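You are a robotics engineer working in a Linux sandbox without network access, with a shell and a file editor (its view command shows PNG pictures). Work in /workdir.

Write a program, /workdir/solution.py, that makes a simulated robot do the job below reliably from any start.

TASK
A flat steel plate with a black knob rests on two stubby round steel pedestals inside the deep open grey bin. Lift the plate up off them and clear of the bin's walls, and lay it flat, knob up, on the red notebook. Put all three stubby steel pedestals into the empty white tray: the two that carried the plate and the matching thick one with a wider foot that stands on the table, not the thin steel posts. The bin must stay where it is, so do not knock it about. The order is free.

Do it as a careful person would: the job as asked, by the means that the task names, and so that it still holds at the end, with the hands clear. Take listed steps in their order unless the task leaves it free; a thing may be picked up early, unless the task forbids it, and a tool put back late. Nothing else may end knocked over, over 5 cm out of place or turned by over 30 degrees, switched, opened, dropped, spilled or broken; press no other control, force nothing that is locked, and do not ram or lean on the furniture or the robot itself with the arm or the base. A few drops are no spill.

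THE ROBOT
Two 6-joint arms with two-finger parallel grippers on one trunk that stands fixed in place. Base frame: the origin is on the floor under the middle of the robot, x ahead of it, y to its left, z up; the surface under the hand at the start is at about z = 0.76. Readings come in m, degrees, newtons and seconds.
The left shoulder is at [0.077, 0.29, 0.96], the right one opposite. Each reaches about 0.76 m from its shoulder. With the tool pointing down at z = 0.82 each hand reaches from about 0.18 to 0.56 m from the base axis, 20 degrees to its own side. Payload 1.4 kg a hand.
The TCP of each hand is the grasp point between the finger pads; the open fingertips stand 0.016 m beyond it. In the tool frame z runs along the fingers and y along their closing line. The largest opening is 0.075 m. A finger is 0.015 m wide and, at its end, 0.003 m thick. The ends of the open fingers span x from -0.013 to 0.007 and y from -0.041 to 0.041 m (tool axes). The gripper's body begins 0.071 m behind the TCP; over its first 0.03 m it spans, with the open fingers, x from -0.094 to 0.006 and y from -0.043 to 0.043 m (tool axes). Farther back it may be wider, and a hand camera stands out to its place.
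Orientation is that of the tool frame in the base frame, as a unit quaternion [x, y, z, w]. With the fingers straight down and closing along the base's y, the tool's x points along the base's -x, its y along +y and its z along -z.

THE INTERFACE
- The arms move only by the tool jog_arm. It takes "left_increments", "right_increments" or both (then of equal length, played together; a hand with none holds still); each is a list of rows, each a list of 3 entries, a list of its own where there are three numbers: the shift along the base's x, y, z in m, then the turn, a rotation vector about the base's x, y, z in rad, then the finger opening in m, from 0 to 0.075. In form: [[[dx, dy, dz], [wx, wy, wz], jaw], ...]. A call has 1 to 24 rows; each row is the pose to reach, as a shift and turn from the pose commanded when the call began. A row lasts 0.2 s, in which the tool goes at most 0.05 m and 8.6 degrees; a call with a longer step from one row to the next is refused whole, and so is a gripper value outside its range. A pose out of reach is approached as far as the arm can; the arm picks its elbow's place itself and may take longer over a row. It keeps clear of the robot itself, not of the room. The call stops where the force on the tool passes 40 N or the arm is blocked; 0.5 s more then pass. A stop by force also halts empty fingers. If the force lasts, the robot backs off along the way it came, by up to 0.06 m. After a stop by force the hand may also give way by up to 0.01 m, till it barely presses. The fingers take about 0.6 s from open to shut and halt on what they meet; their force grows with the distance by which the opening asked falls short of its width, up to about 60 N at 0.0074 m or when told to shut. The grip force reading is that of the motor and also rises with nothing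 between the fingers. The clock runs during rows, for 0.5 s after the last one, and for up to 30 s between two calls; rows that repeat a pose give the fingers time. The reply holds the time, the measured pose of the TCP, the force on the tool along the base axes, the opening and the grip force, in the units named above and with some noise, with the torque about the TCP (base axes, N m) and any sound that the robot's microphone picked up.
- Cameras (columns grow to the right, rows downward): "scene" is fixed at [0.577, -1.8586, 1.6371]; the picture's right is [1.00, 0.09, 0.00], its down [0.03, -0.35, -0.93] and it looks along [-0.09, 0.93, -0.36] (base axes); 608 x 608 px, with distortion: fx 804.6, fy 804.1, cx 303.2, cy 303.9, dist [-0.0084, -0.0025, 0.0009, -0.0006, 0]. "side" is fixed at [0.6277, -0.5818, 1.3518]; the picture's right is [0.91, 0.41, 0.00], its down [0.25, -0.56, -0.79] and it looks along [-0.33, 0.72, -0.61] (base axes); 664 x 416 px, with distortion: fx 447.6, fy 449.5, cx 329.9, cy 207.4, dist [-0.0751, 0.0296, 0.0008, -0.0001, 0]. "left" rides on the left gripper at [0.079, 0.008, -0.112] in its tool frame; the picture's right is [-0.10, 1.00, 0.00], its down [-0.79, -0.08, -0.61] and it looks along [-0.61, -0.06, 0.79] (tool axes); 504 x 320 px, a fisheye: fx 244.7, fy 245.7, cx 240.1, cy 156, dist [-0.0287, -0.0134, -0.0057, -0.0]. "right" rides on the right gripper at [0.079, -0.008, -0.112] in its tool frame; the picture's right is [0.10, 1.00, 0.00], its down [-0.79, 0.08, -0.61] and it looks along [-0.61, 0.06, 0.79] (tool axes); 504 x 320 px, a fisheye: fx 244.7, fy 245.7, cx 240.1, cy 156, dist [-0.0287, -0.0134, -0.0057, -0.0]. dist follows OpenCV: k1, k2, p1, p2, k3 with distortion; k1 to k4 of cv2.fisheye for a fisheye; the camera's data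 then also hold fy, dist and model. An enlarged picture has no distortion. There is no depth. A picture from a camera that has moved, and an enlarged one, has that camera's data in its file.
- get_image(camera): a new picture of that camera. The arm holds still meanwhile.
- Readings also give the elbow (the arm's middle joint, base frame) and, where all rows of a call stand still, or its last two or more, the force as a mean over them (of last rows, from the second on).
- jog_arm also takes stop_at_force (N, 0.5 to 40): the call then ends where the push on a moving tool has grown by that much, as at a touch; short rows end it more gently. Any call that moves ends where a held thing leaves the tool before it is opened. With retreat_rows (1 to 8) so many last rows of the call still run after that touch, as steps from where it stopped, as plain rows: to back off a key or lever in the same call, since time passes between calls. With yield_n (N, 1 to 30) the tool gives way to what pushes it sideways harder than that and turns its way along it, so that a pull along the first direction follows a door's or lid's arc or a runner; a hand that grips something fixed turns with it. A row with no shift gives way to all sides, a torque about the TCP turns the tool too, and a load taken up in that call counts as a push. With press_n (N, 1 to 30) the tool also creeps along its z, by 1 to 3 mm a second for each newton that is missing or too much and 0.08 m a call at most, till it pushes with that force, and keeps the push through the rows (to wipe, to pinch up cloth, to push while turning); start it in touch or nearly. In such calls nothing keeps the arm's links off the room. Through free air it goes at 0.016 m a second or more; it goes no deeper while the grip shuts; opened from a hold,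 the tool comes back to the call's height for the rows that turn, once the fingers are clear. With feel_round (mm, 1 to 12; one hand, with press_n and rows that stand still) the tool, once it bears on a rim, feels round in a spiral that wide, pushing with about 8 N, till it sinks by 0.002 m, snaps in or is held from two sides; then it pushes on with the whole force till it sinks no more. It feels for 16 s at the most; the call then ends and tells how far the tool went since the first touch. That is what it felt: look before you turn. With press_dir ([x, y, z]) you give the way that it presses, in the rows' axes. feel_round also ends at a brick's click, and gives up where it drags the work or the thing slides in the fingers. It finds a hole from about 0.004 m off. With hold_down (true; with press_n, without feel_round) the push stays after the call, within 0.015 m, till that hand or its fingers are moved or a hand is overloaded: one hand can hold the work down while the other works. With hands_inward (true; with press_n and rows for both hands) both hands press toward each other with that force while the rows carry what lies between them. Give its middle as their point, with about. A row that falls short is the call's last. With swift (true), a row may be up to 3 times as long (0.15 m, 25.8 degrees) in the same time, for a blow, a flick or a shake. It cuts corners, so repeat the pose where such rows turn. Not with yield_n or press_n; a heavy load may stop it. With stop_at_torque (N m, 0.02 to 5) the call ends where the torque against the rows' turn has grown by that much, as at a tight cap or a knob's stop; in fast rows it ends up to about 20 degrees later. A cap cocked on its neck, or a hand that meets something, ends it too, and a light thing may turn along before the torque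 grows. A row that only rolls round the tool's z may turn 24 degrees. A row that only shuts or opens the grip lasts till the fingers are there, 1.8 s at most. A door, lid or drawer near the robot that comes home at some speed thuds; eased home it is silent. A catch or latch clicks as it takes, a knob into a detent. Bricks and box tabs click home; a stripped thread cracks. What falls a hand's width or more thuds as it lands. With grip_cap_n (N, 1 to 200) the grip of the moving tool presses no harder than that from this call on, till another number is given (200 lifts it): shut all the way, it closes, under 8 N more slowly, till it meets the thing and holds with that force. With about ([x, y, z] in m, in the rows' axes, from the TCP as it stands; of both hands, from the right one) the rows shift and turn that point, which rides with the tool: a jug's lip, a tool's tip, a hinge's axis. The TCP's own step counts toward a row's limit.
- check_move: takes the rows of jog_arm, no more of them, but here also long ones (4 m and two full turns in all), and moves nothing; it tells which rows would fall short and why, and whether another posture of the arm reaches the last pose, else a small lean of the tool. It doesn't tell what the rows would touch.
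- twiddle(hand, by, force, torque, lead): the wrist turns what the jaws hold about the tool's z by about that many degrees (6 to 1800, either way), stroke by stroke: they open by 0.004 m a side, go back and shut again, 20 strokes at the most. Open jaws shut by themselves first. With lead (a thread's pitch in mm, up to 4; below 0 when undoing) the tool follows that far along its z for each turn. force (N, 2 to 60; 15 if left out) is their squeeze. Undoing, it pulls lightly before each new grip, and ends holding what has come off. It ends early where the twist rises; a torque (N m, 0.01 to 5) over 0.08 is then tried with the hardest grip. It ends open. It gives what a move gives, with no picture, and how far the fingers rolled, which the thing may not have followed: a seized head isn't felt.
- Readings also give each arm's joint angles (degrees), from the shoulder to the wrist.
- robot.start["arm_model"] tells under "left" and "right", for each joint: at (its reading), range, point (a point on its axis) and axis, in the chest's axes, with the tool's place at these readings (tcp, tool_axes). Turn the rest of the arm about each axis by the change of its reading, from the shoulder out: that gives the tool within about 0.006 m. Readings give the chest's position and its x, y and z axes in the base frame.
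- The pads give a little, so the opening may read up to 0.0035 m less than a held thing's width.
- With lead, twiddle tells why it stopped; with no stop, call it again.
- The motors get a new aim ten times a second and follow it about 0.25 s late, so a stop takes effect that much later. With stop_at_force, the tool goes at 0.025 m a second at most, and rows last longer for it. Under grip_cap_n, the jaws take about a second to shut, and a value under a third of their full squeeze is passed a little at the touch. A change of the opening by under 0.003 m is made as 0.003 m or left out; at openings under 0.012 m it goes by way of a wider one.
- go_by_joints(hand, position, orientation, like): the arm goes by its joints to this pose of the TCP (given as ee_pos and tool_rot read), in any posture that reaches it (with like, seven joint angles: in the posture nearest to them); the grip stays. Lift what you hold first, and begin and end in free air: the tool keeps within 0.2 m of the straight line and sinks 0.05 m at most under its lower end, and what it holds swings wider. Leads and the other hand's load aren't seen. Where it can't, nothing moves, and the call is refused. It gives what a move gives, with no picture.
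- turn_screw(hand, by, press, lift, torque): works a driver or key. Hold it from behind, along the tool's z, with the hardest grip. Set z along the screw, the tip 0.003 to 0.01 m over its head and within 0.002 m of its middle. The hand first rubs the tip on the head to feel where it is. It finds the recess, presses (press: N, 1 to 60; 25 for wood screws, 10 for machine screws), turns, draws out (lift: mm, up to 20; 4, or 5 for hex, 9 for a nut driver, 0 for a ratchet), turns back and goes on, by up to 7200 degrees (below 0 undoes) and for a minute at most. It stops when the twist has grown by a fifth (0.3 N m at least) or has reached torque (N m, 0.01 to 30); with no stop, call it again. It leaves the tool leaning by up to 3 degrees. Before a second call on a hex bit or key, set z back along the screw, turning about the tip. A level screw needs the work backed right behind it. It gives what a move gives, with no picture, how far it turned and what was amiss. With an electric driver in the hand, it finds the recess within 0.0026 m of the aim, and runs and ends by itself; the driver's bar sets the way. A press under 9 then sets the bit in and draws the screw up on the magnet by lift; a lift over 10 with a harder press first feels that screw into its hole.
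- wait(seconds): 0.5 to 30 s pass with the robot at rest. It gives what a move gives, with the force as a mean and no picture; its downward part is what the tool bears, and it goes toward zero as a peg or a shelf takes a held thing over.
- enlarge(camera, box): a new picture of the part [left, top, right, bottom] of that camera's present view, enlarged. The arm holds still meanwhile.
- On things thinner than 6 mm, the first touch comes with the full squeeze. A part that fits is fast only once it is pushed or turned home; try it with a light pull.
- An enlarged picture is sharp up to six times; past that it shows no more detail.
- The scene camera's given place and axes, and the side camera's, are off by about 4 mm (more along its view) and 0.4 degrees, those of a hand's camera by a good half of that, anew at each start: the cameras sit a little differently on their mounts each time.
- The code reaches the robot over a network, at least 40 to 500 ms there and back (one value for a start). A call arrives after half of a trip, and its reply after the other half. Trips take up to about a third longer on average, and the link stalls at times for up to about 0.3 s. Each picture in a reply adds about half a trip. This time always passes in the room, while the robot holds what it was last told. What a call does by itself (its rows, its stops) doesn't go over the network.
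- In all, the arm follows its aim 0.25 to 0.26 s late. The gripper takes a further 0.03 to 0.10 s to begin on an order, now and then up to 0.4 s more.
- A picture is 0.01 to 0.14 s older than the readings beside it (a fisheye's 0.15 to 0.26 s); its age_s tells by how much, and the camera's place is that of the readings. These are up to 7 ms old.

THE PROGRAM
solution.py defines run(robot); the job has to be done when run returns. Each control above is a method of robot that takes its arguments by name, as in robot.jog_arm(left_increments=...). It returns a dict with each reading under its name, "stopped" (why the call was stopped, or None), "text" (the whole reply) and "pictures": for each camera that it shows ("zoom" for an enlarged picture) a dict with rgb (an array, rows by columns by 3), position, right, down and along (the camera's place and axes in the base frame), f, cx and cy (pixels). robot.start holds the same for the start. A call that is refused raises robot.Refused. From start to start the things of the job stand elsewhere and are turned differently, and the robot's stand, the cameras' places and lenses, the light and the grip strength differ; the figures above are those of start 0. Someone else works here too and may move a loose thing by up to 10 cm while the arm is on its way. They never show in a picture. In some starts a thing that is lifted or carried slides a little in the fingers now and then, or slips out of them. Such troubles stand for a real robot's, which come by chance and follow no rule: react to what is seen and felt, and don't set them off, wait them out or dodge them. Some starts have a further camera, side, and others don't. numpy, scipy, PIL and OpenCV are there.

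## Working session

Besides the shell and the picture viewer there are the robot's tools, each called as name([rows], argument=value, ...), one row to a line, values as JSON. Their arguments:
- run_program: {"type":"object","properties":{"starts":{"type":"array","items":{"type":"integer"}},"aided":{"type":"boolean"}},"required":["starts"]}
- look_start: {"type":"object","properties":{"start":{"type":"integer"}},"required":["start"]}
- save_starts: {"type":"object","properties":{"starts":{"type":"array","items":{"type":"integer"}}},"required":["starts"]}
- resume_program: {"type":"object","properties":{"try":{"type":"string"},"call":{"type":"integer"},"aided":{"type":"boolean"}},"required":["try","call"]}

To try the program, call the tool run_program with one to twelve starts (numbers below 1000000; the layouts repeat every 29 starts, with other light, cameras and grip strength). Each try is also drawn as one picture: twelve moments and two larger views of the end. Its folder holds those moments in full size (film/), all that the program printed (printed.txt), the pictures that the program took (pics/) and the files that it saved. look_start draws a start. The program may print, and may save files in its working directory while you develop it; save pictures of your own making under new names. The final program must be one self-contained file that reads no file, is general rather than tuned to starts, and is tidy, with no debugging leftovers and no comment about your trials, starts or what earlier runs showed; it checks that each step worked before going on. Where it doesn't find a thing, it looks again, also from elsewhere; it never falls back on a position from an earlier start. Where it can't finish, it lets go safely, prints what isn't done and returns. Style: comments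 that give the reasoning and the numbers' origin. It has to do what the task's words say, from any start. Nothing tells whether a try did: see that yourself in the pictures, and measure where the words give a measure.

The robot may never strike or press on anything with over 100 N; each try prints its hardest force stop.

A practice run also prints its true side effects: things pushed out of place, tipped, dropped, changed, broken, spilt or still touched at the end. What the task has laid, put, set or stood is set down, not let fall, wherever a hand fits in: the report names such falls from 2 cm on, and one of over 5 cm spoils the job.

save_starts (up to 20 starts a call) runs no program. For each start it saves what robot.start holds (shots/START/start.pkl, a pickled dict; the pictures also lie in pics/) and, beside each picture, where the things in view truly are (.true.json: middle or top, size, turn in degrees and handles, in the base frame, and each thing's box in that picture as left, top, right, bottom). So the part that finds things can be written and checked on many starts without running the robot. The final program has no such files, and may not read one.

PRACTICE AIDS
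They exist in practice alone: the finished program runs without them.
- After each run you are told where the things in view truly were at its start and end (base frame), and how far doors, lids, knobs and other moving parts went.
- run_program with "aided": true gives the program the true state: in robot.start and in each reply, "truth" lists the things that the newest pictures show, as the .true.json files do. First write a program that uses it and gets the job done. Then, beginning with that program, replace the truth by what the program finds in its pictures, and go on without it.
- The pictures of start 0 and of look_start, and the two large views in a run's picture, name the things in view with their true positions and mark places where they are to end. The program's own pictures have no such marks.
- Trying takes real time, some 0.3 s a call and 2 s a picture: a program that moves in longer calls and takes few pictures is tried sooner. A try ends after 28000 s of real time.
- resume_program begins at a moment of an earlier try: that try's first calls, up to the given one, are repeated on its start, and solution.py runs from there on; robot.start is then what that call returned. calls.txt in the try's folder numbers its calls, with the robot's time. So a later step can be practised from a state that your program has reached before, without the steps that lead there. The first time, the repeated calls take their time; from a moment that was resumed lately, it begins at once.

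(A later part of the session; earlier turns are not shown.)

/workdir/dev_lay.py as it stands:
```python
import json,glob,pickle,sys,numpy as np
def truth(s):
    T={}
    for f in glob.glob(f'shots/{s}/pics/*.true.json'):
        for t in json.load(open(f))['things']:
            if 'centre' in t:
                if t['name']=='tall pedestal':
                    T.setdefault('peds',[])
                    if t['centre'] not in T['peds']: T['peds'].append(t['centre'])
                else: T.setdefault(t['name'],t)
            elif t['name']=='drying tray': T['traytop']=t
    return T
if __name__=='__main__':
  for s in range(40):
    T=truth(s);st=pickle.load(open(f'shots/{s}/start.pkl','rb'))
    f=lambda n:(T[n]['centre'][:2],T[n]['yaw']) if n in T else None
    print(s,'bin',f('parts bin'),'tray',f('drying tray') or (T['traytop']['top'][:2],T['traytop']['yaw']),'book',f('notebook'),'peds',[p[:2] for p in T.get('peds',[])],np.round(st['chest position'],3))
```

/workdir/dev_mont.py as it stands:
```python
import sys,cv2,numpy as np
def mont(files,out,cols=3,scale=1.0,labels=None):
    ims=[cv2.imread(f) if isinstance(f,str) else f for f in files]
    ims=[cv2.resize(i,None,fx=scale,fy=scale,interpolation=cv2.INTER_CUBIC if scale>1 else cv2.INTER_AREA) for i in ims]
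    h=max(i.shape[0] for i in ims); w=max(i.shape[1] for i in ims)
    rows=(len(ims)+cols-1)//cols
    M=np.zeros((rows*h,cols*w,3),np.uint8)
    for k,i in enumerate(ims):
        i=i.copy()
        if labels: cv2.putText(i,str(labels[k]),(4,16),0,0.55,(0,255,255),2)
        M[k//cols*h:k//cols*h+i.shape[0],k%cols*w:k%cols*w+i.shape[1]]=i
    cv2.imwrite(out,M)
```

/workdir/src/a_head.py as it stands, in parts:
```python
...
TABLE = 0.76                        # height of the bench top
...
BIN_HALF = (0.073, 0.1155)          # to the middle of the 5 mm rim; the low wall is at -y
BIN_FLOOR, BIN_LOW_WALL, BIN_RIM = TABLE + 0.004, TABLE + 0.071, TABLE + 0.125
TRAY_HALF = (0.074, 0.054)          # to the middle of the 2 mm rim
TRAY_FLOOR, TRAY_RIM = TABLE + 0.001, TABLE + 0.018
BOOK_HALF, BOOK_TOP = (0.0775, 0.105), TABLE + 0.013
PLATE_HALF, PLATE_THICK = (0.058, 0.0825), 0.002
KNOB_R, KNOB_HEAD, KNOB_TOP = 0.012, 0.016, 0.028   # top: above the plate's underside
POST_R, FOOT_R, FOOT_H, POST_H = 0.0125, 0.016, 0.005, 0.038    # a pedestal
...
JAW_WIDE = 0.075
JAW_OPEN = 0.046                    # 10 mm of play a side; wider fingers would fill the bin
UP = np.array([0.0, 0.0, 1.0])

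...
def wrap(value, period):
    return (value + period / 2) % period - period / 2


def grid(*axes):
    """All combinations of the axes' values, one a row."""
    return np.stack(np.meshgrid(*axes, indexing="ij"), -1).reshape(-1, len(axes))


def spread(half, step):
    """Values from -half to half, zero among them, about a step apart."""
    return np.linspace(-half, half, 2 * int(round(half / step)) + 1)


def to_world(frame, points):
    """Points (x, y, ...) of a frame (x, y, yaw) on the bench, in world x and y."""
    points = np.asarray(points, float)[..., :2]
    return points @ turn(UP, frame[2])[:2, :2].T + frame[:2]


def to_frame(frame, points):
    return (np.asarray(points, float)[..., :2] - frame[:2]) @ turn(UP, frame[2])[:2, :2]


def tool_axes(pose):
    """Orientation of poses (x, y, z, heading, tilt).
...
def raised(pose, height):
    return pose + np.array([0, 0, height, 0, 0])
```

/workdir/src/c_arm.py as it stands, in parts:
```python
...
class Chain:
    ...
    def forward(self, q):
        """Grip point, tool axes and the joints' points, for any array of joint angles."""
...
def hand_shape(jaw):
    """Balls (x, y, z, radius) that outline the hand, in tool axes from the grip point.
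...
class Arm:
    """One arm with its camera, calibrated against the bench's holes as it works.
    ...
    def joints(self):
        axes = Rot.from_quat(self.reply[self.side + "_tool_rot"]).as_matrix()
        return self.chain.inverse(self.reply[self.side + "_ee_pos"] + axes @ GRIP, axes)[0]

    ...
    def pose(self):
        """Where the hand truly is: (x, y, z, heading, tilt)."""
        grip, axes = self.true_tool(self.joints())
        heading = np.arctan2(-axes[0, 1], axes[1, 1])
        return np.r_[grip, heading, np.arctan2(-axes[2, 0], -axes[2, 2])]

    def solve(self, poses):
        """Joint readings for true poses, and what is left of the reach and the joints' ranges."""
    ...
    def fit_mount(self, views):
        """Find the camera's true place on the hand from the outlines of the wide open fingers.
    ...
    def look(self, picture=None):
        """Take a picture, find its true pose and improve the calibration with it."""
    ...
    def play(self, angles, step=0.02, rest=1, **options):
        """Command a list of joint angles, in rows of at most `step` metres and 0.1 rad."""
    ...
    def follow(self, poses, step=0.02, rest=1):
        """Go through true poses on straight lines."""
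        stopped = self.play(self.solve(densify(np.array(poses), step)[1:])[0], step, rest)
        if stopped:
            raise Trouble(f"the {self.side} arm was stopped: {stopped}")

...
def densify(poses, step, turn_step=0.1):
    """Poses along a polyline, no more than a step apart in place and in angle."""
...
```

```bash
cd /workdir; python3 - <<'E'
import pickle,numpy as np
L=[];R=[]
for s in range(40):
    st=pickle.load(open(f'shots/{s}/start.pkl','rb'))
    L.append(np.r_[st['left_ee_pos'],st['left_tool_rot'],st['left_gripper_width']]);R.append(np.r_[st['right_ee_pos'],st['right_tool_rot'],st['right_gripper_width']])
np.set_printoptions(precision=3,suppress=True,linewidth=200)
for a in (L,R):
    a=np.array(a);print(a.min(0),a.max(0))
m=st['arm_model']['right']
for k in m: print(k,np.round(m[k],3).tolist())
print(st.keys())
E
cat > src/z_dev_log.py <<'E'


# ---- development only
import pickle, time
class Logged:
    def __init__(self, robot):
        self._r = robot; self.start = robot.start; self.Refused = robot.Refused
        self.log = [("start", {}, robot.start)]; self.now = 0
    def __getattr__(self, name):
        f = getattr(self._r, name)
        def call(**kw):
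            o = f(**kw); self.log.append((name, kw, o)); self.now = o.get("time_s", self.now); return o
        return call
    def save(self):
        for _, _, o in self.log:
            o.pop("text", None)
            for p in o.get("pictures", {}).values():
                p["png"] = cv2.imencode(".png", p.pop("rgb"))[1]
        pickle.dump(self.log, open("log.pkl", "wb"))
E
cat > src/z_dev_survey.py <<'E'

def run(robot):
    robot = Logged(robot)
    try:
        P = lambda x, y, z, h, t: np.array([x, y, z, np.radians(h), np.radians(t)])
        tours = {"right": [P(.28,-.34,1.02,30,25), P(.42,-.30,1.02,70,15), P(.44,-.2,1.0,80,15), P(.40,-.14,1.0,20,10), P(.34,0,1.0,15,10)],
                 "left": [P(.30,.34,1.02,-25,20), P(.36,.28,1.0,0,5), P(.43,.24,1.0,-70,10), P(.38,.08,1.0,-45,15), P(.33,.04,1.0,-10,5)]}
        arms = {s: Arm(robot, s) for s in tours}
        for s, a in arms.items():
            a.jaw = JAW_WIDE
            p = a.pose(); q = p.copy(); q[2] = max(p[2], 1.0)
            a.follow([p, q, tours[s][0]], step=0.03)
        for s, a in arms.items():
            V = []
            for p in tours[s]:
                a.follow([a.pose(), p], step=0.03, rest=2)
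                v = a.look(); V.append(v)
                print(s, v.locked, len(getattr(v, "holes", [])), ((a.pose() - p) * [1e3, 1e3, 1e3, 57.3, 57.3]).round(1), robot.now)
            a.fit_mount(V)
            print("mount", ((a.mount - a.given_mount) * 1e3).round(1))
            a.follow([a.pose(), tours[s][0]], step=0.03)
            for k in range(4):
                print(" settle", ((a.pose() - tours[s][0]) * [1e3, 1e3, 1e3, 57.3, 57.3]).round(1), robot.now)
                a.play([a.command + 0.8 * (a.solve(tours[s][0])[0] - a.joints())], rest=0)
    finally:
        robot.save()
E
cat src/a_head.py src/b_view.py src/c_arm.py src/z_dev_log.py src/z_dev_survey.py > solution.py; df -h /workdir | tail -1
```

```text
[ 0.254  0.052  0.959  0.     1.    -0.008 -0.007  0.075] [0.367 0.232 1.02  0.003 1.    0.005 0.005 0.075]
[ 0.243 -0.489  0.957 -0.002  1.    -0.008 -0.006  0.075] [ 0.375 -0.179  1.022  0.003  1.     0.005  0.003  0.075]
at [-34.61, 5.04, 0.0, 104.49, 70.29, 90.34, -34.48]
range [[-148.0, 173.0], [-88.0, 118.0], [0.0, 0.0], [2.0, 175.0], [-88.0, 88.0], [2.0, 178.0], [-118.0, 118.0]]
point [[0.06, -0.3, -0.041], [0.076, -0.311, 0.0], [0.076, -0.311, 0.0], [0.096, -0.324, 0.263], [0.302, -0.467, 0.238], [0.335, -0.49, 0.164], [0.302, -0.467, 0.128]]
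axis [[0.0, 0.0, 1.0], [0.568, 0.823, 0.0], [0.0, 0.0, 0.0], [0.568, 0.823, 0.0], [0.568, 0.823, 0.0], [-0.823, 0.568, -0.003], [-0.001, -0.007, -1.0]]
/dev/vda        252G  1.7G   80G   3% /Traceback (most recent call last):
  File "<stdin>", line 10, in <module>
    return _wrapfunc(a, 'round', decimals=decimals, out=out)
    return _wrapit(obj, method, *args, **kwds)
    result = getattr(arr, method)(*args, **kwds)
numpy._core._exceptions._UFuncOutputCastingError: Cannot cast ufunc 'multiply' output from dtype('float64') to dtype('bool') with casting rule 'same_kind'
```

run_program(starts=[12,22], aided=true)

```text
start 12: the program ran to its end; ended at 47 s after 32 calls; force stops 0; side effects: none; picture: runs/006_start12/film.png
truly, at the start (base frame, m): bath lid middle [0.55, -0.205, 0.816], turned -90.0 degrees; notebook middle [0.503, 0.284, 0.766], turned 76.0 degrees; drying tray top [0.567, 0.029, 0.761], turned -123.0 degrees; tall pedestal middle [0.438, 0.053, 0.779], turned 54.0 degrees; drying tray middle [0.567, 0.029, 0.769], turned -123.0 degrees; parts bin middle [0.55, -0.2, 0.822], turned 0.0 degrees; lid middle [0.735, 0.185, 0.943], turned -90.0 degrees; lid middle [0.72, 0.01, 0.81], turned -90.0 degrees; deionised water bottle middle [0.735, 0.185, 0.854], turned -90.0 degrees; lab beaker middle [0.735, 0.09, 0.807], turned -90.0 degrees; crystal jar middle [0.72, 0.01, 0.786], turned -90.0 degrees
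truly, at the end (base frame, m): bath lid middle [0.55, -0.205, 0.816], turned -90.0 degrees; notebook middle [0.503, 0.284, 0.766], turned 76.0 degrees; drying tray top [0.567, 0.029, 0.761], turned -123.0 degrees; tall pedestal middle [0.438, 0.053, 0.779], turned 54.0 degrees; parts bin middle [0.55, -0.2, 0.822], turned 0.0 degrees
truly, parts that move: upper mirror knob turns from 0 (shut) to 120 (open) degrees: 0 at the start, 0 to 0 on the way, 0 at the end; lower mirror knob turns from 0 (shut) to 120 (open) degrees: 0 at the start, 0 to 0 on the way, 0 at the end
right True 152 [-14.1 -17.2   6.9  -0.7   0.7] 6.6
right True 63 [ 1.1 -0.9  0.5 -0.2  0.8] 9.8
right True 60 [ 1.1  0.2  3.4  0.3 -0.4] 11.9
right True 142 [-1.6 -1.1 -1.8  0.3 -0.5] 15.6
right True 109 [-2.8  0.3  1.6  0.5  0.2] 18.1
mount [-0.5 -2.8 -4.3]
 settle [ 0.2  0.   0.3 -0.1 -0.3] 22.3
 settle [ 0.3  0.   0.3 -0.  -0.2] 23.2
 settle [-0.2 -1.   0.3  0.1  0.2] 24.1
 settle [0.  0.1 0.4 0.3 0.2] 24.9
left True 149 [-10.5 -10.3  -3.   -0.8  -0.1] 27.1
left True 163 [-1.8  4.1  0.2  0.1  0.2] 29.7
left True 129 [ 1.   2.5  0.7  0.8 -0.2] 33.7
left True 128 [-1.6  0.8 -3.3 -0.4 -0.5] 36.3
left True 106 [-0.3  2.4  2.9 -0.3  0.3] 39.1
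mount [-0.3  1.5  3.3]
 settle [ 3.6  0.  -1.5  0.3 -0.1] 43.1
 settle [1.1 0.2 0.5 0.2 0.2] 44.0
 settle [-1.2 -0.4 -0.4 -0.1 -0.3] 44.9
 settle [-1.3 -0.4 -0.4 -0.1 -0.3] 45.8

start 22: the program ran to its end; ended at 55 s after 32 calls; force stops 0; side effects: none; picture: runs/006_start22/film.png
truly, at the start (base frame, m): bath lid middle [0.55, -0.105, 0.816], turned -90.0 degrees; notebook middle [0.553, 0.298, 0.766], turned 114.0 degrees; drying tray top [0.56, 0.1, 0.761], turned 0.0 degrees; tall pedestal middle [0.43, -0.007, 0.779], turned 16.0 degrees; drying tray middle [0.56, 0.1, 0.769], turned 0.0 degrees; parts bin middle [0.55, -0.1, 0.822], turned 0.0 degrees; lid middle [0.72, 0.11, 0.81], turned -90.0 degrees; thumbscrew middle [0.708, 0.033, 0.775], turned -90.0 degrees; crystal jar middle [0.72, 0.11, 0.786], turned -90.0 degrees
truly, at the end (base frame, m): bath lid middle [0.55, -0.105, 0.816], turned -90.0 degrees; notebook middle [0.553, 0.298, 0.766], turned 114.0 degrees; drying tray top [0.56, 0.1, 0.761], turned 0.0 degrees; tall pedestal middle [0.43, -0.007, 0.779], turned 16.0 degrees; parts bin middle [0.55, -0.1, 0.822], turned 0.0 degrees
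truly, parts that move: upper mirror knob turns from 0 (shut) to 120 (open) degrees: 0 at the start, 0 to 0 on the way, 0 at the end; lower mirror knob turns from 0 (shut) to 120 (open) degrees: 0 at the start, 0 to 0 on the way, 0 at the end; waveplate lever turns from 0 (shut) to 46 (open) degrees: -0 at the start, -0 to -0 on the way, -0 at the end
right True 152 [-15.2 -10.5  -2.7   5.8  -2.1] 7.0
right True 90 [-2.  -3.7  3.6 -0.3  0.3] 10.4
right True 52 [-1.8 -0.9  1.9 -0.  -0.1] 13.2
right True 135 [3.9 0.5 1.  0.  0.3] 17.4
right True 104 [-1.2 -0.8  3.2  0.3  0.5] 20.5
mount [-0.3  1.2  4.5]
 settle [ 1.5 -1.6 -0.5 -0.1 -0.1] 25.4
 settle [ 0.6 -0.2  0.3  0.   0.1] 26.5
 settle [-0.1 -0.   0.4  0.   0.1] 27.6
 settle [-0.1 -0.   0.3  0.   0.1] 28.7
left True 170 [11.4 -7.4 -1.5  1.6  1.2] 31.3
left True 129 [-1.4 -0.4  0.7 -0.2  0.1] 34.5
left True 100 [ 0.8  2.1  0.2  0.6 -0. ] 39.1
left True 78 [-6.4  1.4 -2.2 -0.1 -0.5] 42.3
left True 77 [-0.   0.9  2.4  0.1 -0. ] 45.6
mount [0.8 0.  4. ]
 settle [ 0.5  0.1  0.3  0.4 -0. ] 50.3
 settle [0.7 0.1 0.3 0.  0.1] 51.4
 settle [0.7 0.1 0.3 0.1 0.1] 52.6
 settle [-0.  -0.   0.4 -0.1 -0.1] 53.7
```

```bash
cd /workdir; cat > dev_log.py <<'E'
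import pickle,cv2,numpy as np,glob
def load(d):
    L=pickle.load(open(d+'/log.pkl','rb'))
    for _,_,o in L:
        for p in o.get('pictures',{}).values(): p['rgb']=cv2.imdecode(p.pop('png'),1)
    return L
def source(parts='abcdefg'):
    return ''.join(open(f).read() for f in sorted(glob.glob('src/*.py')) if f[4] in parts)
E
python3 - <<'E'
from dev_log import *
from dev_mont import mont
for s in (12,):
    L=load(f'runs/006_start{s}')
    I=[p['rgb'][...,::-1] for n,k,o in L[1:] for p in o.get('pictures',{}).values()]
    mont(I,'v/a.png',3,1.0,list(range(len(I))))
E
```

```text
(no output)
```

View /workdir/v/a.png

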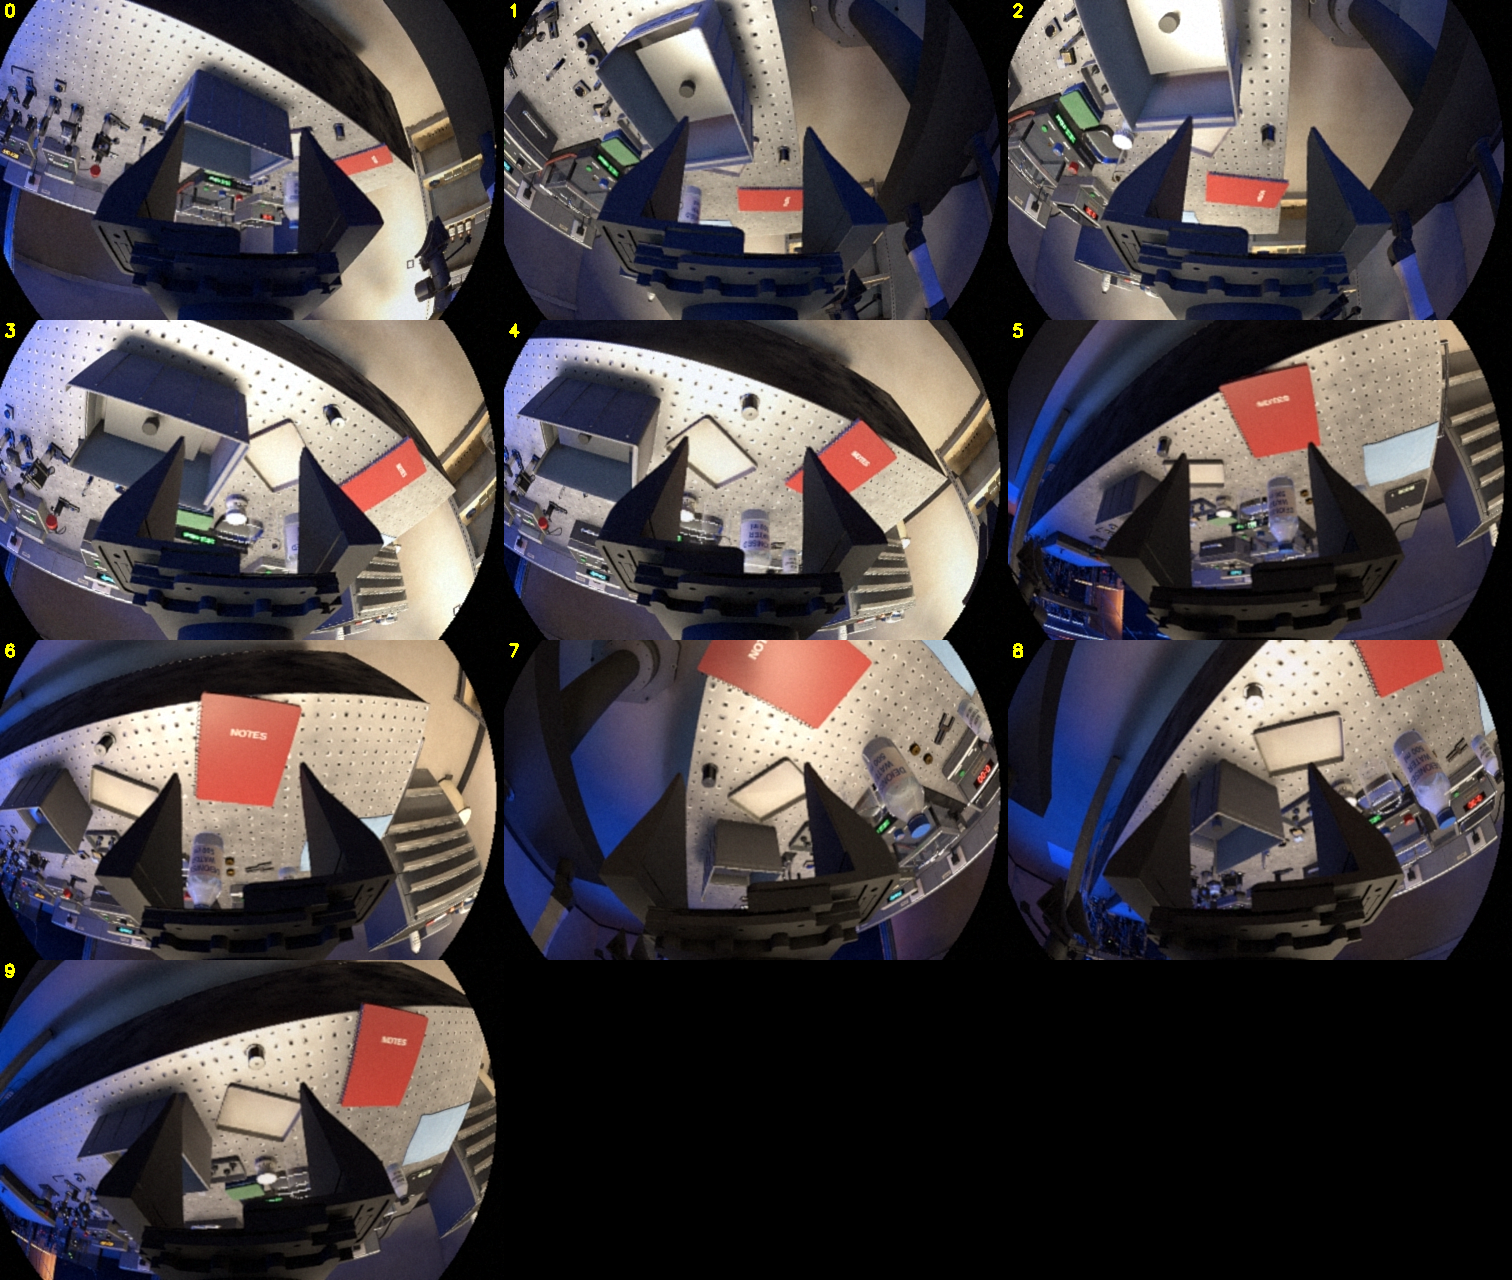

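```bash
cd /workdir; cat > src/e_plan.py <<'E'


# ------------------------------------------------------------------------- planning
# A block is an upright obstacle: x, y, yaw, half length, half width, rounding, height of top.
def block(frame, middle, half, top, rounding=0.0):
    return (*to_world(frame, middle), frame[2], *half, rounding, top)


def wall_blocks(frame, half, thick, top, front):
    x, y = half
    return [block(frame, (-x, 0), (thick, y), top), block(frame, (x, 0), (thick, y), top),
            block(frame, (0, y), (x, thick), top), block(frame, (0, -y), (x, thick), front)]


def bin_blocks(frame):
    """The walls, with the ledge inside the back one and the lips beside the low one."""
    x, y = BIN_HALF
    return (wall_blocks(frame, BIN_HALF, 0.0025, BIN_RIM, BIN_LOW_WALL)
            + [block(frame, (0, y - 0.004), (x, 0.005), BIN_RIM)]
            + [block(frame, (side * (x - 0.005), -y), (0.007, 0.0025), BIN_RIM) for side in (-1, 1)])


def thing_blocks(thing):
    # Flat tops are entered 5 mm too low: the finger ends work that close above them.
    if thing.kind == "plate":
        return [block(thing.frame, (0, 0), PLATE_HALF, thing.z + PLATE_THICK - 0.005),
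                block(thing.frame, (0, 0), (0, 0), thing.z + KNOB_TOP, KNOB_R)]
    return [block(thing.frame, (0, 0), (0, 0), thing.z + POST_H, POST_R),
            block(thing.frame, (0, 0), (0, 0), thing.z + FOOT_H - 0.005, FOOT_R)]


def thing_balls(thing):
    """Points (x, y, z, 0) on the underside of a thing, which is what could catch on something."""
    if thing.kind == "plate":
        outline = grid(spread(PLATE_HALF[0], 0.01), spread(PLATE_HALF[1], 0.01))
    else:
        outline = circle(FOOT_R, 24)
    return np.c_[to_world(thing.frame, outline), np.tile([thing.z, 0], (len(outline), 1))]


def fixed_blocks(scene, carried=None):
    """Everything that a hand must keep clear of, except the thing to be carried."""
    # The bench beyond the job's things holds other people's gear, up to a 0.2 m bottle.  A
    # hand or the plate sticks out 0.1 m from the grip point; nothing goes farther than that.
    edge = max(scene.bin[0], scene.tray[0], scene.book[0]) + 0.115
    blocks = [(0.5, 0, 0, 1, 1, 0, TABLE - 0.005), (edge + 0.2, 0, 0, 0.2, 1, 0, TABLE + 0.2),
              (0, 0, 0, 0.18, 0.5, 0, 0.91),                   # the beam that carries the arms
              block(scene.book, (0, 0), BOOK_HALF, BOOK_TOP - 0.005)]
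    blocks += bin_blocks(scene.bin) + wall_blocks(scene.tray, TRAY_HALF, 0.002, TRAY_RIM, TRAY_RIM)
    return blocks + [b for thing in scene.things() if thing is not carried for b in thing_blocks(thing)]


def crowding(blocks, points, radii):
    """Risk that a set of balls touches a block: 1 at a touch, falling by e every 4 mm.

    That is about the error of a position here, from the pictures and friction together.
    """
    x, y, z = np.moveaxis(points, -1, 0).astype(np.float32)
    radii, total = np.float32(radii), 0
    for bx, by, yaw, half_x, half_y, rounding, top in np.array(blocks, np.float32):
        u = np.maximum(abs((x - bx) * np.cos(yaw) + (y - by) * np.sin(yaw)) - half_x, 0)
        v = np.maximum(abs((y - by) * np.cos(yaw) - (x - bx) * np.sin(yaw)) - half_y, 0)
        side, above = np.maximum(np.sqrt(u * u + v * v) - rounding, 0), np.maximum(z - top, 0)
        gap = np.sqrt(side * side + above * above) - radii
        total = total + np.exp(-gap.min(-1) / 0.004)
    return total


def strain(play):
    """Risk of a pose near the end of the reach, where a stretched arm follows badly."""
    return np.exp(np.minimum((0.004 - play) / 0.006, 9))


def risk(arm, poses, blocks, jaw, load=None):
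    """Risk of each pose for the hand, the wrist and the load (balls in tool axes)."""
    q, play = arm.solve(poses)
    total = strain(play)
    ok = total < 3                                             # the others need no closer look
    hand = hand_shape(jaw)
    axes, grips = tool_axes(poses[ok]).transpose(0, 2, 1), poses[ok][:, None, :3]
    # Balls of 5 cm cover the two wrist motors and the lower forearm.
    grip, _, joints = arm.chain.forward(q[ok])
    links = np.concatenate([joints[:, 3:5], np.linspace(joints[:, 3], joints[:, 2], 6, axis=1)[:, 1:3]], 1)
    points = np.concatenate([hand[:, :3] @ axes, links - grip[:, None]], 1) + grips
    total[ok] += crowding(blocks, points, np.r_[hand[:, 3], [0.05] * 4])
    if load is not None:
        # What is no higher than the load's underside is its support, not an obstacle.
        points = load[:, :3] @ axes + grips
        higher = [b for b in blocks if b[6] > arm.floor + 0.002]
        total[ok] += crowding(higher, points, 0)
    return total
E
echo
```

```text
(no output)
```

```bash
cd /workdir; python3 - <<'E'
s=open('src/a_head.py').read()
s=s.replace('''def to_world(frame, points):''','''def circle(radius, count):
    angles = np.linspace(0, 2 * np.pi, count, endpoint=False)
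    return radius * np.c_[np.cos(angles), np.sin(angles)]


def to_world(frame, points):''')
open('src/a_head.py','w').write(s)
E
cat > src/e_plan.py <<'E'


# ------------------------------------------------------------------------- planning
# A block is an upright obstacle: x, y, yaw, half length, half width, rounding, height of top.
def block(frame, middle, half, top, rounding=0.0):
    return (*to_world(frame, middle), frame[2], *half, rounding, top)


def wall_blocks(frame, half, thick, top, front):
    x, y = half
    return [block(frame, (-x, 0), (thick, y), top), block(frame, (x, 0), (thick, y), top),
            block(frame, (0, y), (x, thick), top), block(frame, (0, -y), (x, thick), front)]


def bin_blocks(frame):
    """The walls, with the ledge inside the back one and the lips beside the low one."""
    x, y = BIN_HALF
    return (wall_blocks(frame, BIN_HALF, 0.0025, BIN_RIM, BIN_LOW_WALL)
            + [block(frame, (0, y - 0.004), (x, 0.005), BIN_RIM)]
            + [block(frame, (side * (x - 0.005), -y), (0.007, 0.0025), BIN_RIM) for side in (-1, 1)])


def scene_blocks(scene, carried=None):
    """All that a hand must keep clear of, except the thing that it carries.

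    Flat tops are entered 5 mm too low, since the finger ends work that close above them.
    """
    # The bench beyond the job's things holds other people's gear, up to a 0.2 m bottle.  A
    # hand or the plate sticks out 0.1 m from the grip point; nothing goes farther than that.
    edge = max(scene.bin[0], scene.tray[0], scene.book[0]) + 0.12
    blocks = [(0.5, 0, 0, 1, 1, 0, TABLE - 0.005), (edge + 0.2, 0, 0, 0.2, 1, 0, TABLE + 0.2),
              (0, 0, 0, 0.18, 0.5, 0, 0.91),                   # the beam that carries the arms
              block(scene.book, (0, 0), BOOK_HALF, BOOK_TOP - 0.005)]
    blocks += bin_blocks(scene.bin) + wall_blocks(scene.tray, TRAY_HALF, 0.002, TRAY_RIM, TRAY_RIM)
    for thing in scene.things():
        if thing is not carried:
            blocks += thing.blocks()
    return blocks


def crowding(blocks, points, radii=0.0):
    """Risk that a set of balls touches a block: 1 at a touch, falling by e every 4 mm.

    That is about the error of a position here, from the pictures and friction together.
    """
    x, y, z = np.moveaxis(points, -1, 0).astype(np.float32)
    radii, total = np.float32(radii), 0
    for bx, by, yaw, half_x, half_y, rounding, top in np.array(blocks, np.float32):
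        u = np.maximum(abs((x - bx) * np.cos(yaw) + (y - by) * np.sin(yaw)) - half_x, 0)
        v = np.maximum(abs((y - by) * np.cos(yaw) - (x - bx) * np.sin(yaw)) - half_y, 0)
        side, above = np.maximum(np.sqrt(u * u + v * v) - rounding, 0), np.maximum(z - top, 0)
        gap = np.sqrt(side * side + above * above) - radii
        total = total + np.exp(-gap.min(-1) / 0.004)
    return total


def higher_than(height, blocks):
    """What is no higher than a load's underside is its support, not an obstacle."""
    return [b for b in blocks if b[6] > height + 0.002]


def strain(play):
    """Risk of a pose near the end of the reach, where a stretched arm follows badly."""
    return np.exp(np.minimum((0.002 - play) / 0.006, 5))


class Router:
    """Rates poses and finds ways for one hand, with or without a load, among blocks."""

    def __init__(self, arm, blocks, jaw, load=None):
        self.arm, self.blocks, self.hand, self.load = arm, blocks, hand_shape(jaw), load

    def risk(self, poses, support=0.0):
        q, play = self.arm.solve(poses)
        total = strain(play)
        ok = total < 3                                         # the others need no closer look
        axes, grips = tool_axes(poses[ok]).transpose(0, 2, 1), poses[ok][:, None, :3]
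        # Balls of 5 cm cover the two wrist motors and the lower forearm.
        grip, _, joints = self.arm.chain.forward(q[ok])
        forearm = np.linspace(joints[:, 3], joints[:, 2], 6, axis=1)[:, :3]
        links = np.concatenate([joints[:, 4:5], forearm], 1) - grip[:, None]
        points = np.concatenate([self.hand[:, :3] @ axes, links], 1) + grips
        total[ok] += crowding(self.blocks, points, np.r_[self.hand[:, 3], [0.05] * 4])
        if self.load is not None:
            total[ok] += crowding(higher_than(support, self.blocks), self.load @ axes + grips)
        return total

    def escape(self, pose):
        """Poses up from one into free air, a centimetre apart, and their risks.

        The first two centimetres go straight up.  Then each step may also shift and turn a
        little, to stay between the walls and within the reach, which shrinks with height.
        """
        moves = np.array([(x, y, 0.01, heading, 0) for heading in (0, -0.05, 0.05)
                          for x, y in [(0, 0), *circle(0.003, 8), *circle(0.007, 8)]])
        detour = 3 * np.hypot(moves[:, 0], moves[:, 1]) + 0.2 * abs(moves[:, 3])
        support = 0 if self.load is None else pose[2] + (self.load @ tool_axes(pose)[2]).min()
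        poses, risks = [pose], [0.0]
        while poses[-1][2] < FREE_AIR:
            choice = poses[-1] + moves[:1 if len(poses) < 3 else None]
            risk = self.risk(choice, support)
            best = np.argmin(risk + detour[:len(risk)])
            poses.append(choice[best])
            risks.append(risk[best])
        return np.array(poses), np.maximum.accumulate(risks)

    def route(self, start, goal):
        """The risk of the best way, and its three legs: up, across and down."""
        (up, up_risk), (down, down_risk) = self.escape(start), self.escape(goal)
        best = (np.inf,)
        for height in np.arange(max(start[2], goal[2]) + 0.02, FREE_AIR + 0.1, 0.01)[:20]:
            i, j = (min(np.searchsorted(leg[:, 2], height), len(leg) - 1) for leg in (up, down))
            across = densify(np.array([up[i], down[j]]), 0.008, 0.06)
            # On the move the hand may sag by a centimetre.
            risk = max(up_risk[i], down_risk[j], self.risk(across).max(),
                       self.risk(raised(across, -0.012)).max())
            cost = risk + 0.1 * self.risk(raised(across, -0.025)).max().clip(0, 1) + 0.5 * height
            if cost < best[0]:
                best = (cost, risk, (up[:i + 1], across, down[j::-1]))
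        return best[1:]


def choose_carry(arm, scene, thing, spots, liking):
    """The best way for this arm to carry a thing to one of the spots (x, y, z of underside).

    `liking(frame)` is the cost of leaving it in that frame.  The tilt stays the same from
    the pick to the place, so the thing stays upright.  Gives (cost, risk, pick, place).
    """
    tilts, headings = np.radians(np.arange(0, 50, 4)), np.radians(np.arange(-120, 121, 5))
    rest = scene_blocks(scene, thing)
    empty = Router(arm, rest, JAW_OPEN)

    def hand_costs(place):
        grip = place + thing.GRIP_HEIGHT * UP
        poses = grid(*grip[:, None], headings, tilts)
        # It must be possible to lift there as well: over the rim, if it is in the bin.
        lift = BIN_RIM + 0.02 - place[2] if scene.in_bin(place) else 0.03
        risk = empty.risk(poses) + 0.5 * strain(arm.solve(raised(poses, lift))[1])
        outward = np.arctan2(*(grip - arm.chain.points[0])[1::-1])
        comfort = 0.1 * poses[:, 4] + 0.02 * (poses[:, 3] - outward) ** 2
        return (risk + comfort).reshape(len(headings), -1), poses.reshape(len(headings), -1, 5)

    pick_costs, picks = hand_costs(thing.place())
    if pick_costs.min() > 3:
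        return np.inf, np.inf, None, None
    place_costs, places = (np.array(part) for part in zip(*map(hand_costs, spots)))
    turns = np.r_[headings[0] - headings[:0:-1], headings - headings[0]]
    load_costs = np.zeros((len(spots), len(turns)))
    for s, spot in enumerate(spots):
        frames = grid(*spot[:2, None], thing.frame[2] + turns)
        undersides = np.array([thing.underside(frame, spot[2]) for frame in frames])
        load_costs[s] = crowding(higher_than(spot[2], rest), undersides) + list(map(liking, frames))
    index = np.arange(len(headings))
    # Axes of the table: spot, heading at the pick, heading at the place, tilt.
    costs = (pick_costs[None, :, None] + place_costs[:, None]
             + load_costs[:, index - index[:, None] + index[-1], None])
    best = (np.inf, np.inf, None, None)
    for t in np.argsort(costs.min((0, 1, 2)))[:4]:
        s, a, b = np.unravel_index(costs[..., t].argmin(), costs.shape[:3])
        if costs[s, a, b, t] < min(best[0], 3):
            pick, place = picks[a, t], places[s, b, t]
            loaded = Router(arm, rest, 2 * POST_R, thing.as_load(pick))
            risk = max(loaded.route(pick, place)[0], *empty.risk(np.array([pick, place])),
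                       crowding(higher_than(spots[s][2], rest), place[:3] + loaded.load @ tool_axes(place).T))
            best = min(best, (costs[s, a, b, t] + risk, risk, pick, place), key=lambda c: c[0])
    return best
E
cat > src/d_things.py <<'E'


# --------------------------------------------------------------------------- things
class Thing:
    """Something to be carried: its frame (x, y, yaw) and the height of its underside."""

    def __init__(self, frame, z):
        self.frame, self.z = np.array(frame, float), z

    def place(self):
        return np.r_[self.frame[:2], self.z]

    def underside(self, frame, z):
        """Points on the underside, which is the part that could catch on something."""
        return np.c_[to_world(frame, self.BASE), np.full(len(self.BASE), z)]

    def as_load(self, pose):
        return (self.underside(self.frame, self.z) - pose[:3]) @ tool_axes(pose)


class Plate(Thing):
    NAME = "plate"
    GRIP_HEIGHT = KNOB_TOP - 0.006      # on the knob's head, the finger ends just off the plate
    BASE = grid(spread(PLATE_HALF[0], 0.01), spread(PLATE_HALF[1], 0.01))

    def blocks(self):
        return [block(self.frame, (0, 0), PLATE_HALF, self.z + PLATE_THICK - 0.005),
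                block(self.frame, (0, 0), (0, 0), self.z + KNOB_TOP, KNOB_R)]


class Pedestal(Thing):
    NAME = "pedestal"
    GRIP_HEIGHT = POST_H - 0.010        # well above its centre of mass, so it hangs upright
    BASE = circle(FOOT_R, 24)

    def blocks(self):
        return [block(self.frame, (0, 0), (0, 0), self.z + POST_H, (POST_R + FOOT_R) / 2)]


def inside(frame, half, points):
    return (abs(to_frame(frame, points)) < half).all(-1)


class Scene:
    bin = tray = book = plate = None
    pedestals = ()

    def things(self):
        return [thing for thing in (self.plate, *self.pedestals) if thing]

    def in_bin(self, point):
        return inside(self.bin, BIN_HALF, point)

    def in_tray(self, point):
        return inside(self.tray, TRAY_HALF, point)
E
sed -i 's/^UP = np.array/FREE_AIR = TABLE + 0.21             # from here up a hand is clear of everything\nUP = np.array/' src/a_head.py
cat > dev_p1.py <<'E'
import pickle,time,sys
from dev_log import source
from dev_lay import truth
exec(source('abcde'))
np.set_printoptions(precision=3,suppress=True,linewidth=200)
def scene_of(s):
    T=truth(s);sc=Scene()
    f=lambda t:np.r_[t.get('centre',t.get('top'))[:2],np.radians(t['yaw'])]
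    sc.bin=f(T['parts bin']);sc.tray=f(T.get('drying tray') or T['traytop']);sc.book=f(T['notebook'])
    sc.plate=Plate(sc.bin+[0,-.005,0],.802)
    sc.pedestals=[Pedestal([*p[:2],0],.76) for p in T['peds'] if p[2]<.78]
    return sc
def rim_spots(sc):
    return np.c_[to_world(sc.tray,grid(spread(.03,.015),spread(.03,.015))),np.full(25,TRAY_RIM)]
RIM=np.array([p for p in grid(spread(TRAY_HALF[0],.004),spread(TRAY_HALF[1],.004)) if (abs(p)>np.array(TRAY_HALF)-1e-6).any()])
def on_rim(sc):
    rim=to_world(sc.tray,RIM)
    def liking(frame):
        under=rim[inside(frame,np.array(PLATE_HALF)-0.006,rim)]
        if len(under)<3: return 9
        m=cv2.pointPolygonTest(cv2.convexHull(under.astype(np.float32)),tuple(np.float32(frame[:2])),True)
        return np.exp(min((0.012-m)/0.008,3))
    return liking
def show(tag,r): print('   ',tag,'cost %.2f risk %.2f'%r[:2],*([] if r[2] is None else [(p*[1,1,1,57.3,57.3]).round(3) for p in r[2:]]))
for s in map(int,sys.argv[1:]):
    st=pickle.load(open(f'shots/{s}/start.pkl','rb'))
    class Rb: start=st
    L,R=Arm(Rb,'left'),Arm(Rb,'right');sc=scene_of(s);t=time.time()
    print(s,sc.bin,sc.tray,sc.book)
    r=choose_carry(R,sc,sc.plate,rim_spots(sc),on_rim(sc));show('plate>rim',r)
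    if r[2] is None: continue
    sc.plate=Plate([*r[3][:2],r[3][3]-r[2][3]],TRAY_RIM)
    r=choose_carry(L,sc,sc.plate,np.array([[*sc.book[:2],BOOK_TOP]]),lambda f:3*wrap(f[2]-sc.book[2],np.pi)**2);show('plate>book',r)
    sc.plate=Plate(sc.book,BOOK_TOP)
    sc.pedestals=[Pedestal(sc.bin+[0,y,0],BIN_FLOOR) for y in (-.05,.04)]+sc.pedestals
    spots=np.c_[to_world(sc.tray,grid([-.046,0,.046],[-.023,0,.023])),np.full(9,TRAY_FLOOR)]
    for k in (0,1,2):
        rs=[choose_carry(A,sc,sc.pedestals[k],spots,lambda f:0) for A in (R,L)]
        i=int(rs[1][0]<rs[0][0]);r=rs[i];show('ped%d %s'%(k,'RL'[i]),r)
        if r[2] is not None: sc.pedestals[k]=Pedestal([*r[3][:2],0],TRAY_FLOOR)
    print('    %.1fs'%(time.time()-t))
E
python3 dev_p1.py 0 22 12 9
```

```text
0 [ 0.5  -0.15  0.  ] [0.51 0.05 0.  ] [0.461 0.238 3.019]
    plate>rim cost 0.28 risk 0.09 [ 0.5   -0.155  0.824 90.007 32.002] [ 0.51   0.05   0.8    0.    32.002]
    plate>book cost 0.17 risk 0.03 [ 0.51   0.05   0.8   85.006  0.   ] [  0.461   0.238   0.795 -10.001   0.   ]
    ped0 R cost 0.21 risk 0.03 [ 0.5   -0.2    0.792 90.007 28.002] [ 0.51   0.05   0.789 20.001 28.002]
    ped1 R cost 0.48 risk 0.11 [ 0.5   -0.11   0.792 90.007 28.002] [ 0.464  0.05   0.789  0.    28.002]
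    ped2 L cost 0.42 risk 0.12 [  0.368  -0.015   0.788 -20.001  32.002] [ 0.556  0.05   0.789  0.    32.002]
    8.2s
22 [ 0.55 -0.1   0.  ] [0.56 0.1  0.  ] [0.553 0.298 1.99 ]
    plate>rim cost 0.45 risk 0.10 [ 0.55  -0.105  0.824 85.006 48.004] [ 0.545  0.115  0.8   15.001 48.004]
    plate>book cost 0.21 risk 0.06 [ 0.545  0.115  0.8   15.001 20.001] [ 0.553  0.298  0.795 20.001 20.001]
    ped0 R cost 0.57 risk 0.11 [ 0.55  -0.15   0.792 80.006 36.003] [ 0.514  0.1    0.789 15.001 36.003]
    ped1 R cost 3.99 risk 1.84 [ 0.55  -0.06   0.792 75.006 32.002] [ 0.514  0.1    0.789 25.002 32.002]
    ped2 L cost 0.40 risk 0.08 [ 0.43  -0.007  0.788  0.    44.003] [ 0.56   0.1    0.789  0.    44.003]
    7.5s
12 [ 0.55 -0.2   0.  ] [ 0.567  0.029 -2.147] [0.503 0.284 1.326]
    plate>rim cost 0.32 risk 0.10 [ 0.55  -0.205  0.824  0.    32.002] [ 0.546  0.025  0.8    5.    32.002]
    plate>book cost 0.21 risk 0.05 [  0.546   0.025   0.8   -35.003  24.002] [ 0.503  0.284  0.795 35.003 24.002]
    ped0 R cost 0.40 risk 0.06 [ 0.55  -0.25   0.792 80.006 32.002] [ 0.567  0.029  0.789 30.002 32.002]
    ped1 R cost 1.37 risk 0.37 [ 0.55  -0.16   0.792 80.006 32.002] [ 0.542 -0.01   0.789 25.002 32.002]
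    ped2 R cost 0.73 risk 0.22 [ 0.438  0.053  0.788 40.003 44.003] [ 0.592  0.068  0.789 45.003 44.003]
    7.7s
9 [ 0.45 -0.2   0.  ] [ 0.452 -0.01   0.   ] [ 0.381  0.279 -1.571]
    plate>rim cost 0.26 risk 0.09 [ 0.45  -0.205  0.824 90.007 12.001] [ 0.452  0.005  0.8    0.    12.001]
    plate>book cost 0.15 risk 0.03 [0.452 0.005 0.8   5.    8.001] [0.381 0.279 0.795 5.    8.001]
    ped0 R cost 0.14 risk 0.03 [ 0.45  -0.25   0.792 90.007  8.001] [ 0.452 -0.01   0.789  5.     8.001]
    ped1 R cost 0.40 risk 0.14 [  0.45   -0.16    0.792 -90.007   0.   ] [ 0.406 -0.01   0.789  0.     0.   ]
    ped2 L cost 0.60 risk 0.16 [  0.317  -0.109   0.788 -90.007  28.002] [ 0.498 -0.01   0.789  0.    28.002]
    10.4s
```

```bash
cd /workdir; cat > dev_p2.py <<'E'
import sys
sys.argv=sys.argv[:1]
exec(open('dev_p1.py').read())
for s in (22,5,12,21):
    st=pickle.load(open(f'shots/{s}/start.pkl','rb'))
    class Rb: start=st
    L,R=Arm(Rb,'left'),Arm(Rb,'right');sc=scene_of(s);sc.plate=None
    th=Pedestal(sc.bin+[0,.04,0],BIN_FLOOR)
    r=Router(R,scene_blocks(sc),JAW_OPEN)
    P=grid(*(th.place()+th.GRIP_HEIGHT*UP)[:,None],np.radians(np.arange(-125,121,5)),np.radians(np.arange(-44,50,4)))
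    k=r.risk(P);pl=R.solve(P)[1]
    print(s,sc.bin)
    for i in np.argsort(k)[:14]: print('  ',np.degrees(P[i,3:]),'%.3f play %.3f'%(k[i],pl[i]),'esc %.2f'%r.escape(P[i])[1][14])
    i=np.argmin(k+9*(P[:,4]<0));print('  pos',np.degrees(P[i,3:]),'%.3f play %.3f'%(k[i],pl[i]),r.escape(P[i])[1])
E
python3 dev_p2.py
```

```text
22 [ 0.55 -0.1   0.  ]
   [-90. -16.] 0.031 play 0.026 esc 0.06
   [-90. -20.] 0.034 play 0.030 esc 0.04
   [-90. -12.] 0.057 play 0.020 esc 0.08
   [-90. -24.] 0.089 play 0.035 esc 0.03
   [-95. -24.] 0.099 play 0.020 esc 0.08
   [-95. -20.] 0.106 play 0.018 esc 0.10
   [-85. -20.] 0.122 play 0.020 esc 0.11
   [-85. -16.] 0.122 play 0.016 esc 0.17
   [-95. -28.] 0.124 play 0.021 esc 0.08
   [-95. -16.] 0.135 play 0.016 esc 0.13
   [-90.  -8.] 0.137 play 0.014 esc 0.22
   [90. 28.] 0.189 play 0.017 esc 0.17
   [-95. -12.] 0.193 play 0.013 esc 0.19
   [-85. -12.] 0.204 play 0.013 esc 0.31
  pos [90. 28.] 0.189 play 0.017 [0.    0.174 0.174 0.174 0.174 0.174 0.174 0.174 0.174 0.174 0.174 0.174 0.174 0.174 0.174 0.174 0.174 0.174 0.174]
5 [ 0.55 -0.15  0.  ]
   [-90. -12.] 0.015 play 0.032 esc 0.03
   [-90. -16.] 0.017 play 0.036 esc 0.03
   [-90.  -8.] 0.023 play 0.028 esc 0.04
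   [-95. -16.] 0.036 play 0.036 esc 0.03
   [-95. -12.] 0.037 play 0.032 esc 0.03
   [-90. -20.] 0.038 play 0.040 esc 0.02
   [-95. -20.] 0.041 play 0.039 esc 0.03
   [-95.  -8.] 0.042 play 0.029 esc 0.05
   [-90.  -4.] 0.045 play 0.023 esc 0.06
   [-85. -16.] 0.048 play 0.027 esc 0.05
   [-85. -12.] 0.055 play 0.024 esc 0.07
   [-95.  -4.] 0.057 play 0.025 esc 0.07
   [-95. -24.] 0.060 play 0.041 esc 0.04
   [-85.  -8.] 0.069 play 0.022 esc 0.09
  pos [-95.   0.] 0.092 play 0.021 [0.    0.076 0.092 0.092 0.092 0.092 0.092 0.092 0.092 0.092 0.092 0.092 0.092 0.092 0.092 0.115 0.209 0.408 0.725]
12 [ 0.55 -0.2   0.  ]
   [-90. -12.] 0.011 play 0.040 esc 0.02
   [-90.  -8.] 0.013 play 0.037 esc 0.03
   [-90. -16.] 0.018 play 0.042 esc 0.02
   [-90.  -4.] 0.021 play 0.034 esc 0.03
   [-95. -12.] 0.032 play 0.048 esc 0.03
   [-95.  -8.] 0.032 play 0.043 esc 0.03
   [-95. -16.] 0.034 play 0.051 esc 0.03
   [-95.  -4.] 0.037 play 0.039 esc 0.03
   [-85. -12.] 0.038 play 0.032 esc 0.04
   [-90.   0.] 0.038 play 0.030 esc 0.04
   [-85.  -8.] 0.039 play 0.031 esc 0.04
   [-85. -16.] 0.041 play 0.033 esc 0.04
   [-95. -20.] 0.043 play 0.055 esc 0.03
   [-85.  -4.] 0.046 play 0.029 esc 0.04
  pos [-90.   0.] 0.038 play 0.030 [0.    0.019 0.022 0.028 0.028 0.028 0.028 0.028 0.028 0.028 0.028 0.034 0.034 0.034 0.035 0.048 0.09  0.161 0.341]
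21 [ 0.5 -0.1  0. ]
   [-90. -16.] 0.023 play 0.028 esc 0.02
   [-90. -20.] 0.031 play 0.031 esc 0.01
   [-90. -12.] 0.031 play 0.025 esc 0.03
   [-85. -12.] 0.032 play 0.043 esc 0.03
   [-85.  -8.] 0.033 play 0.040 esc 0.03
   [-85. -16.] 0.033 play 0.047 esc 0.03
   [-85.  -4.] 0.039 play 0.035 esc 0.04
   [-90.  -8.] 0.051 play 0.021 esc 0.05
   [-85.   0.] 0.057 play 0.031 esc 0.04
   [-85. -20.] 0.065 play 0.051 esc 0.03
   [-85.   4.] 0.080 play 0.026 esc 0.09
   [-90. -24.] 0.081 play 0.034 esc 0.02
   [-90.  -4.] 0.095 play 0.017 esc 0.09
   [90. 28.] 0.108 play 0.064 esc 0.07
  pos [-85.   0.] 0.057 play 0.031 [0.    0.033 0.033 0.033 0.033 0.033 0.033 0.033 0.033 0.033 0.033 0.033 0.033 0.033 0.041 0.075 0.114 0.235 0.416]
```

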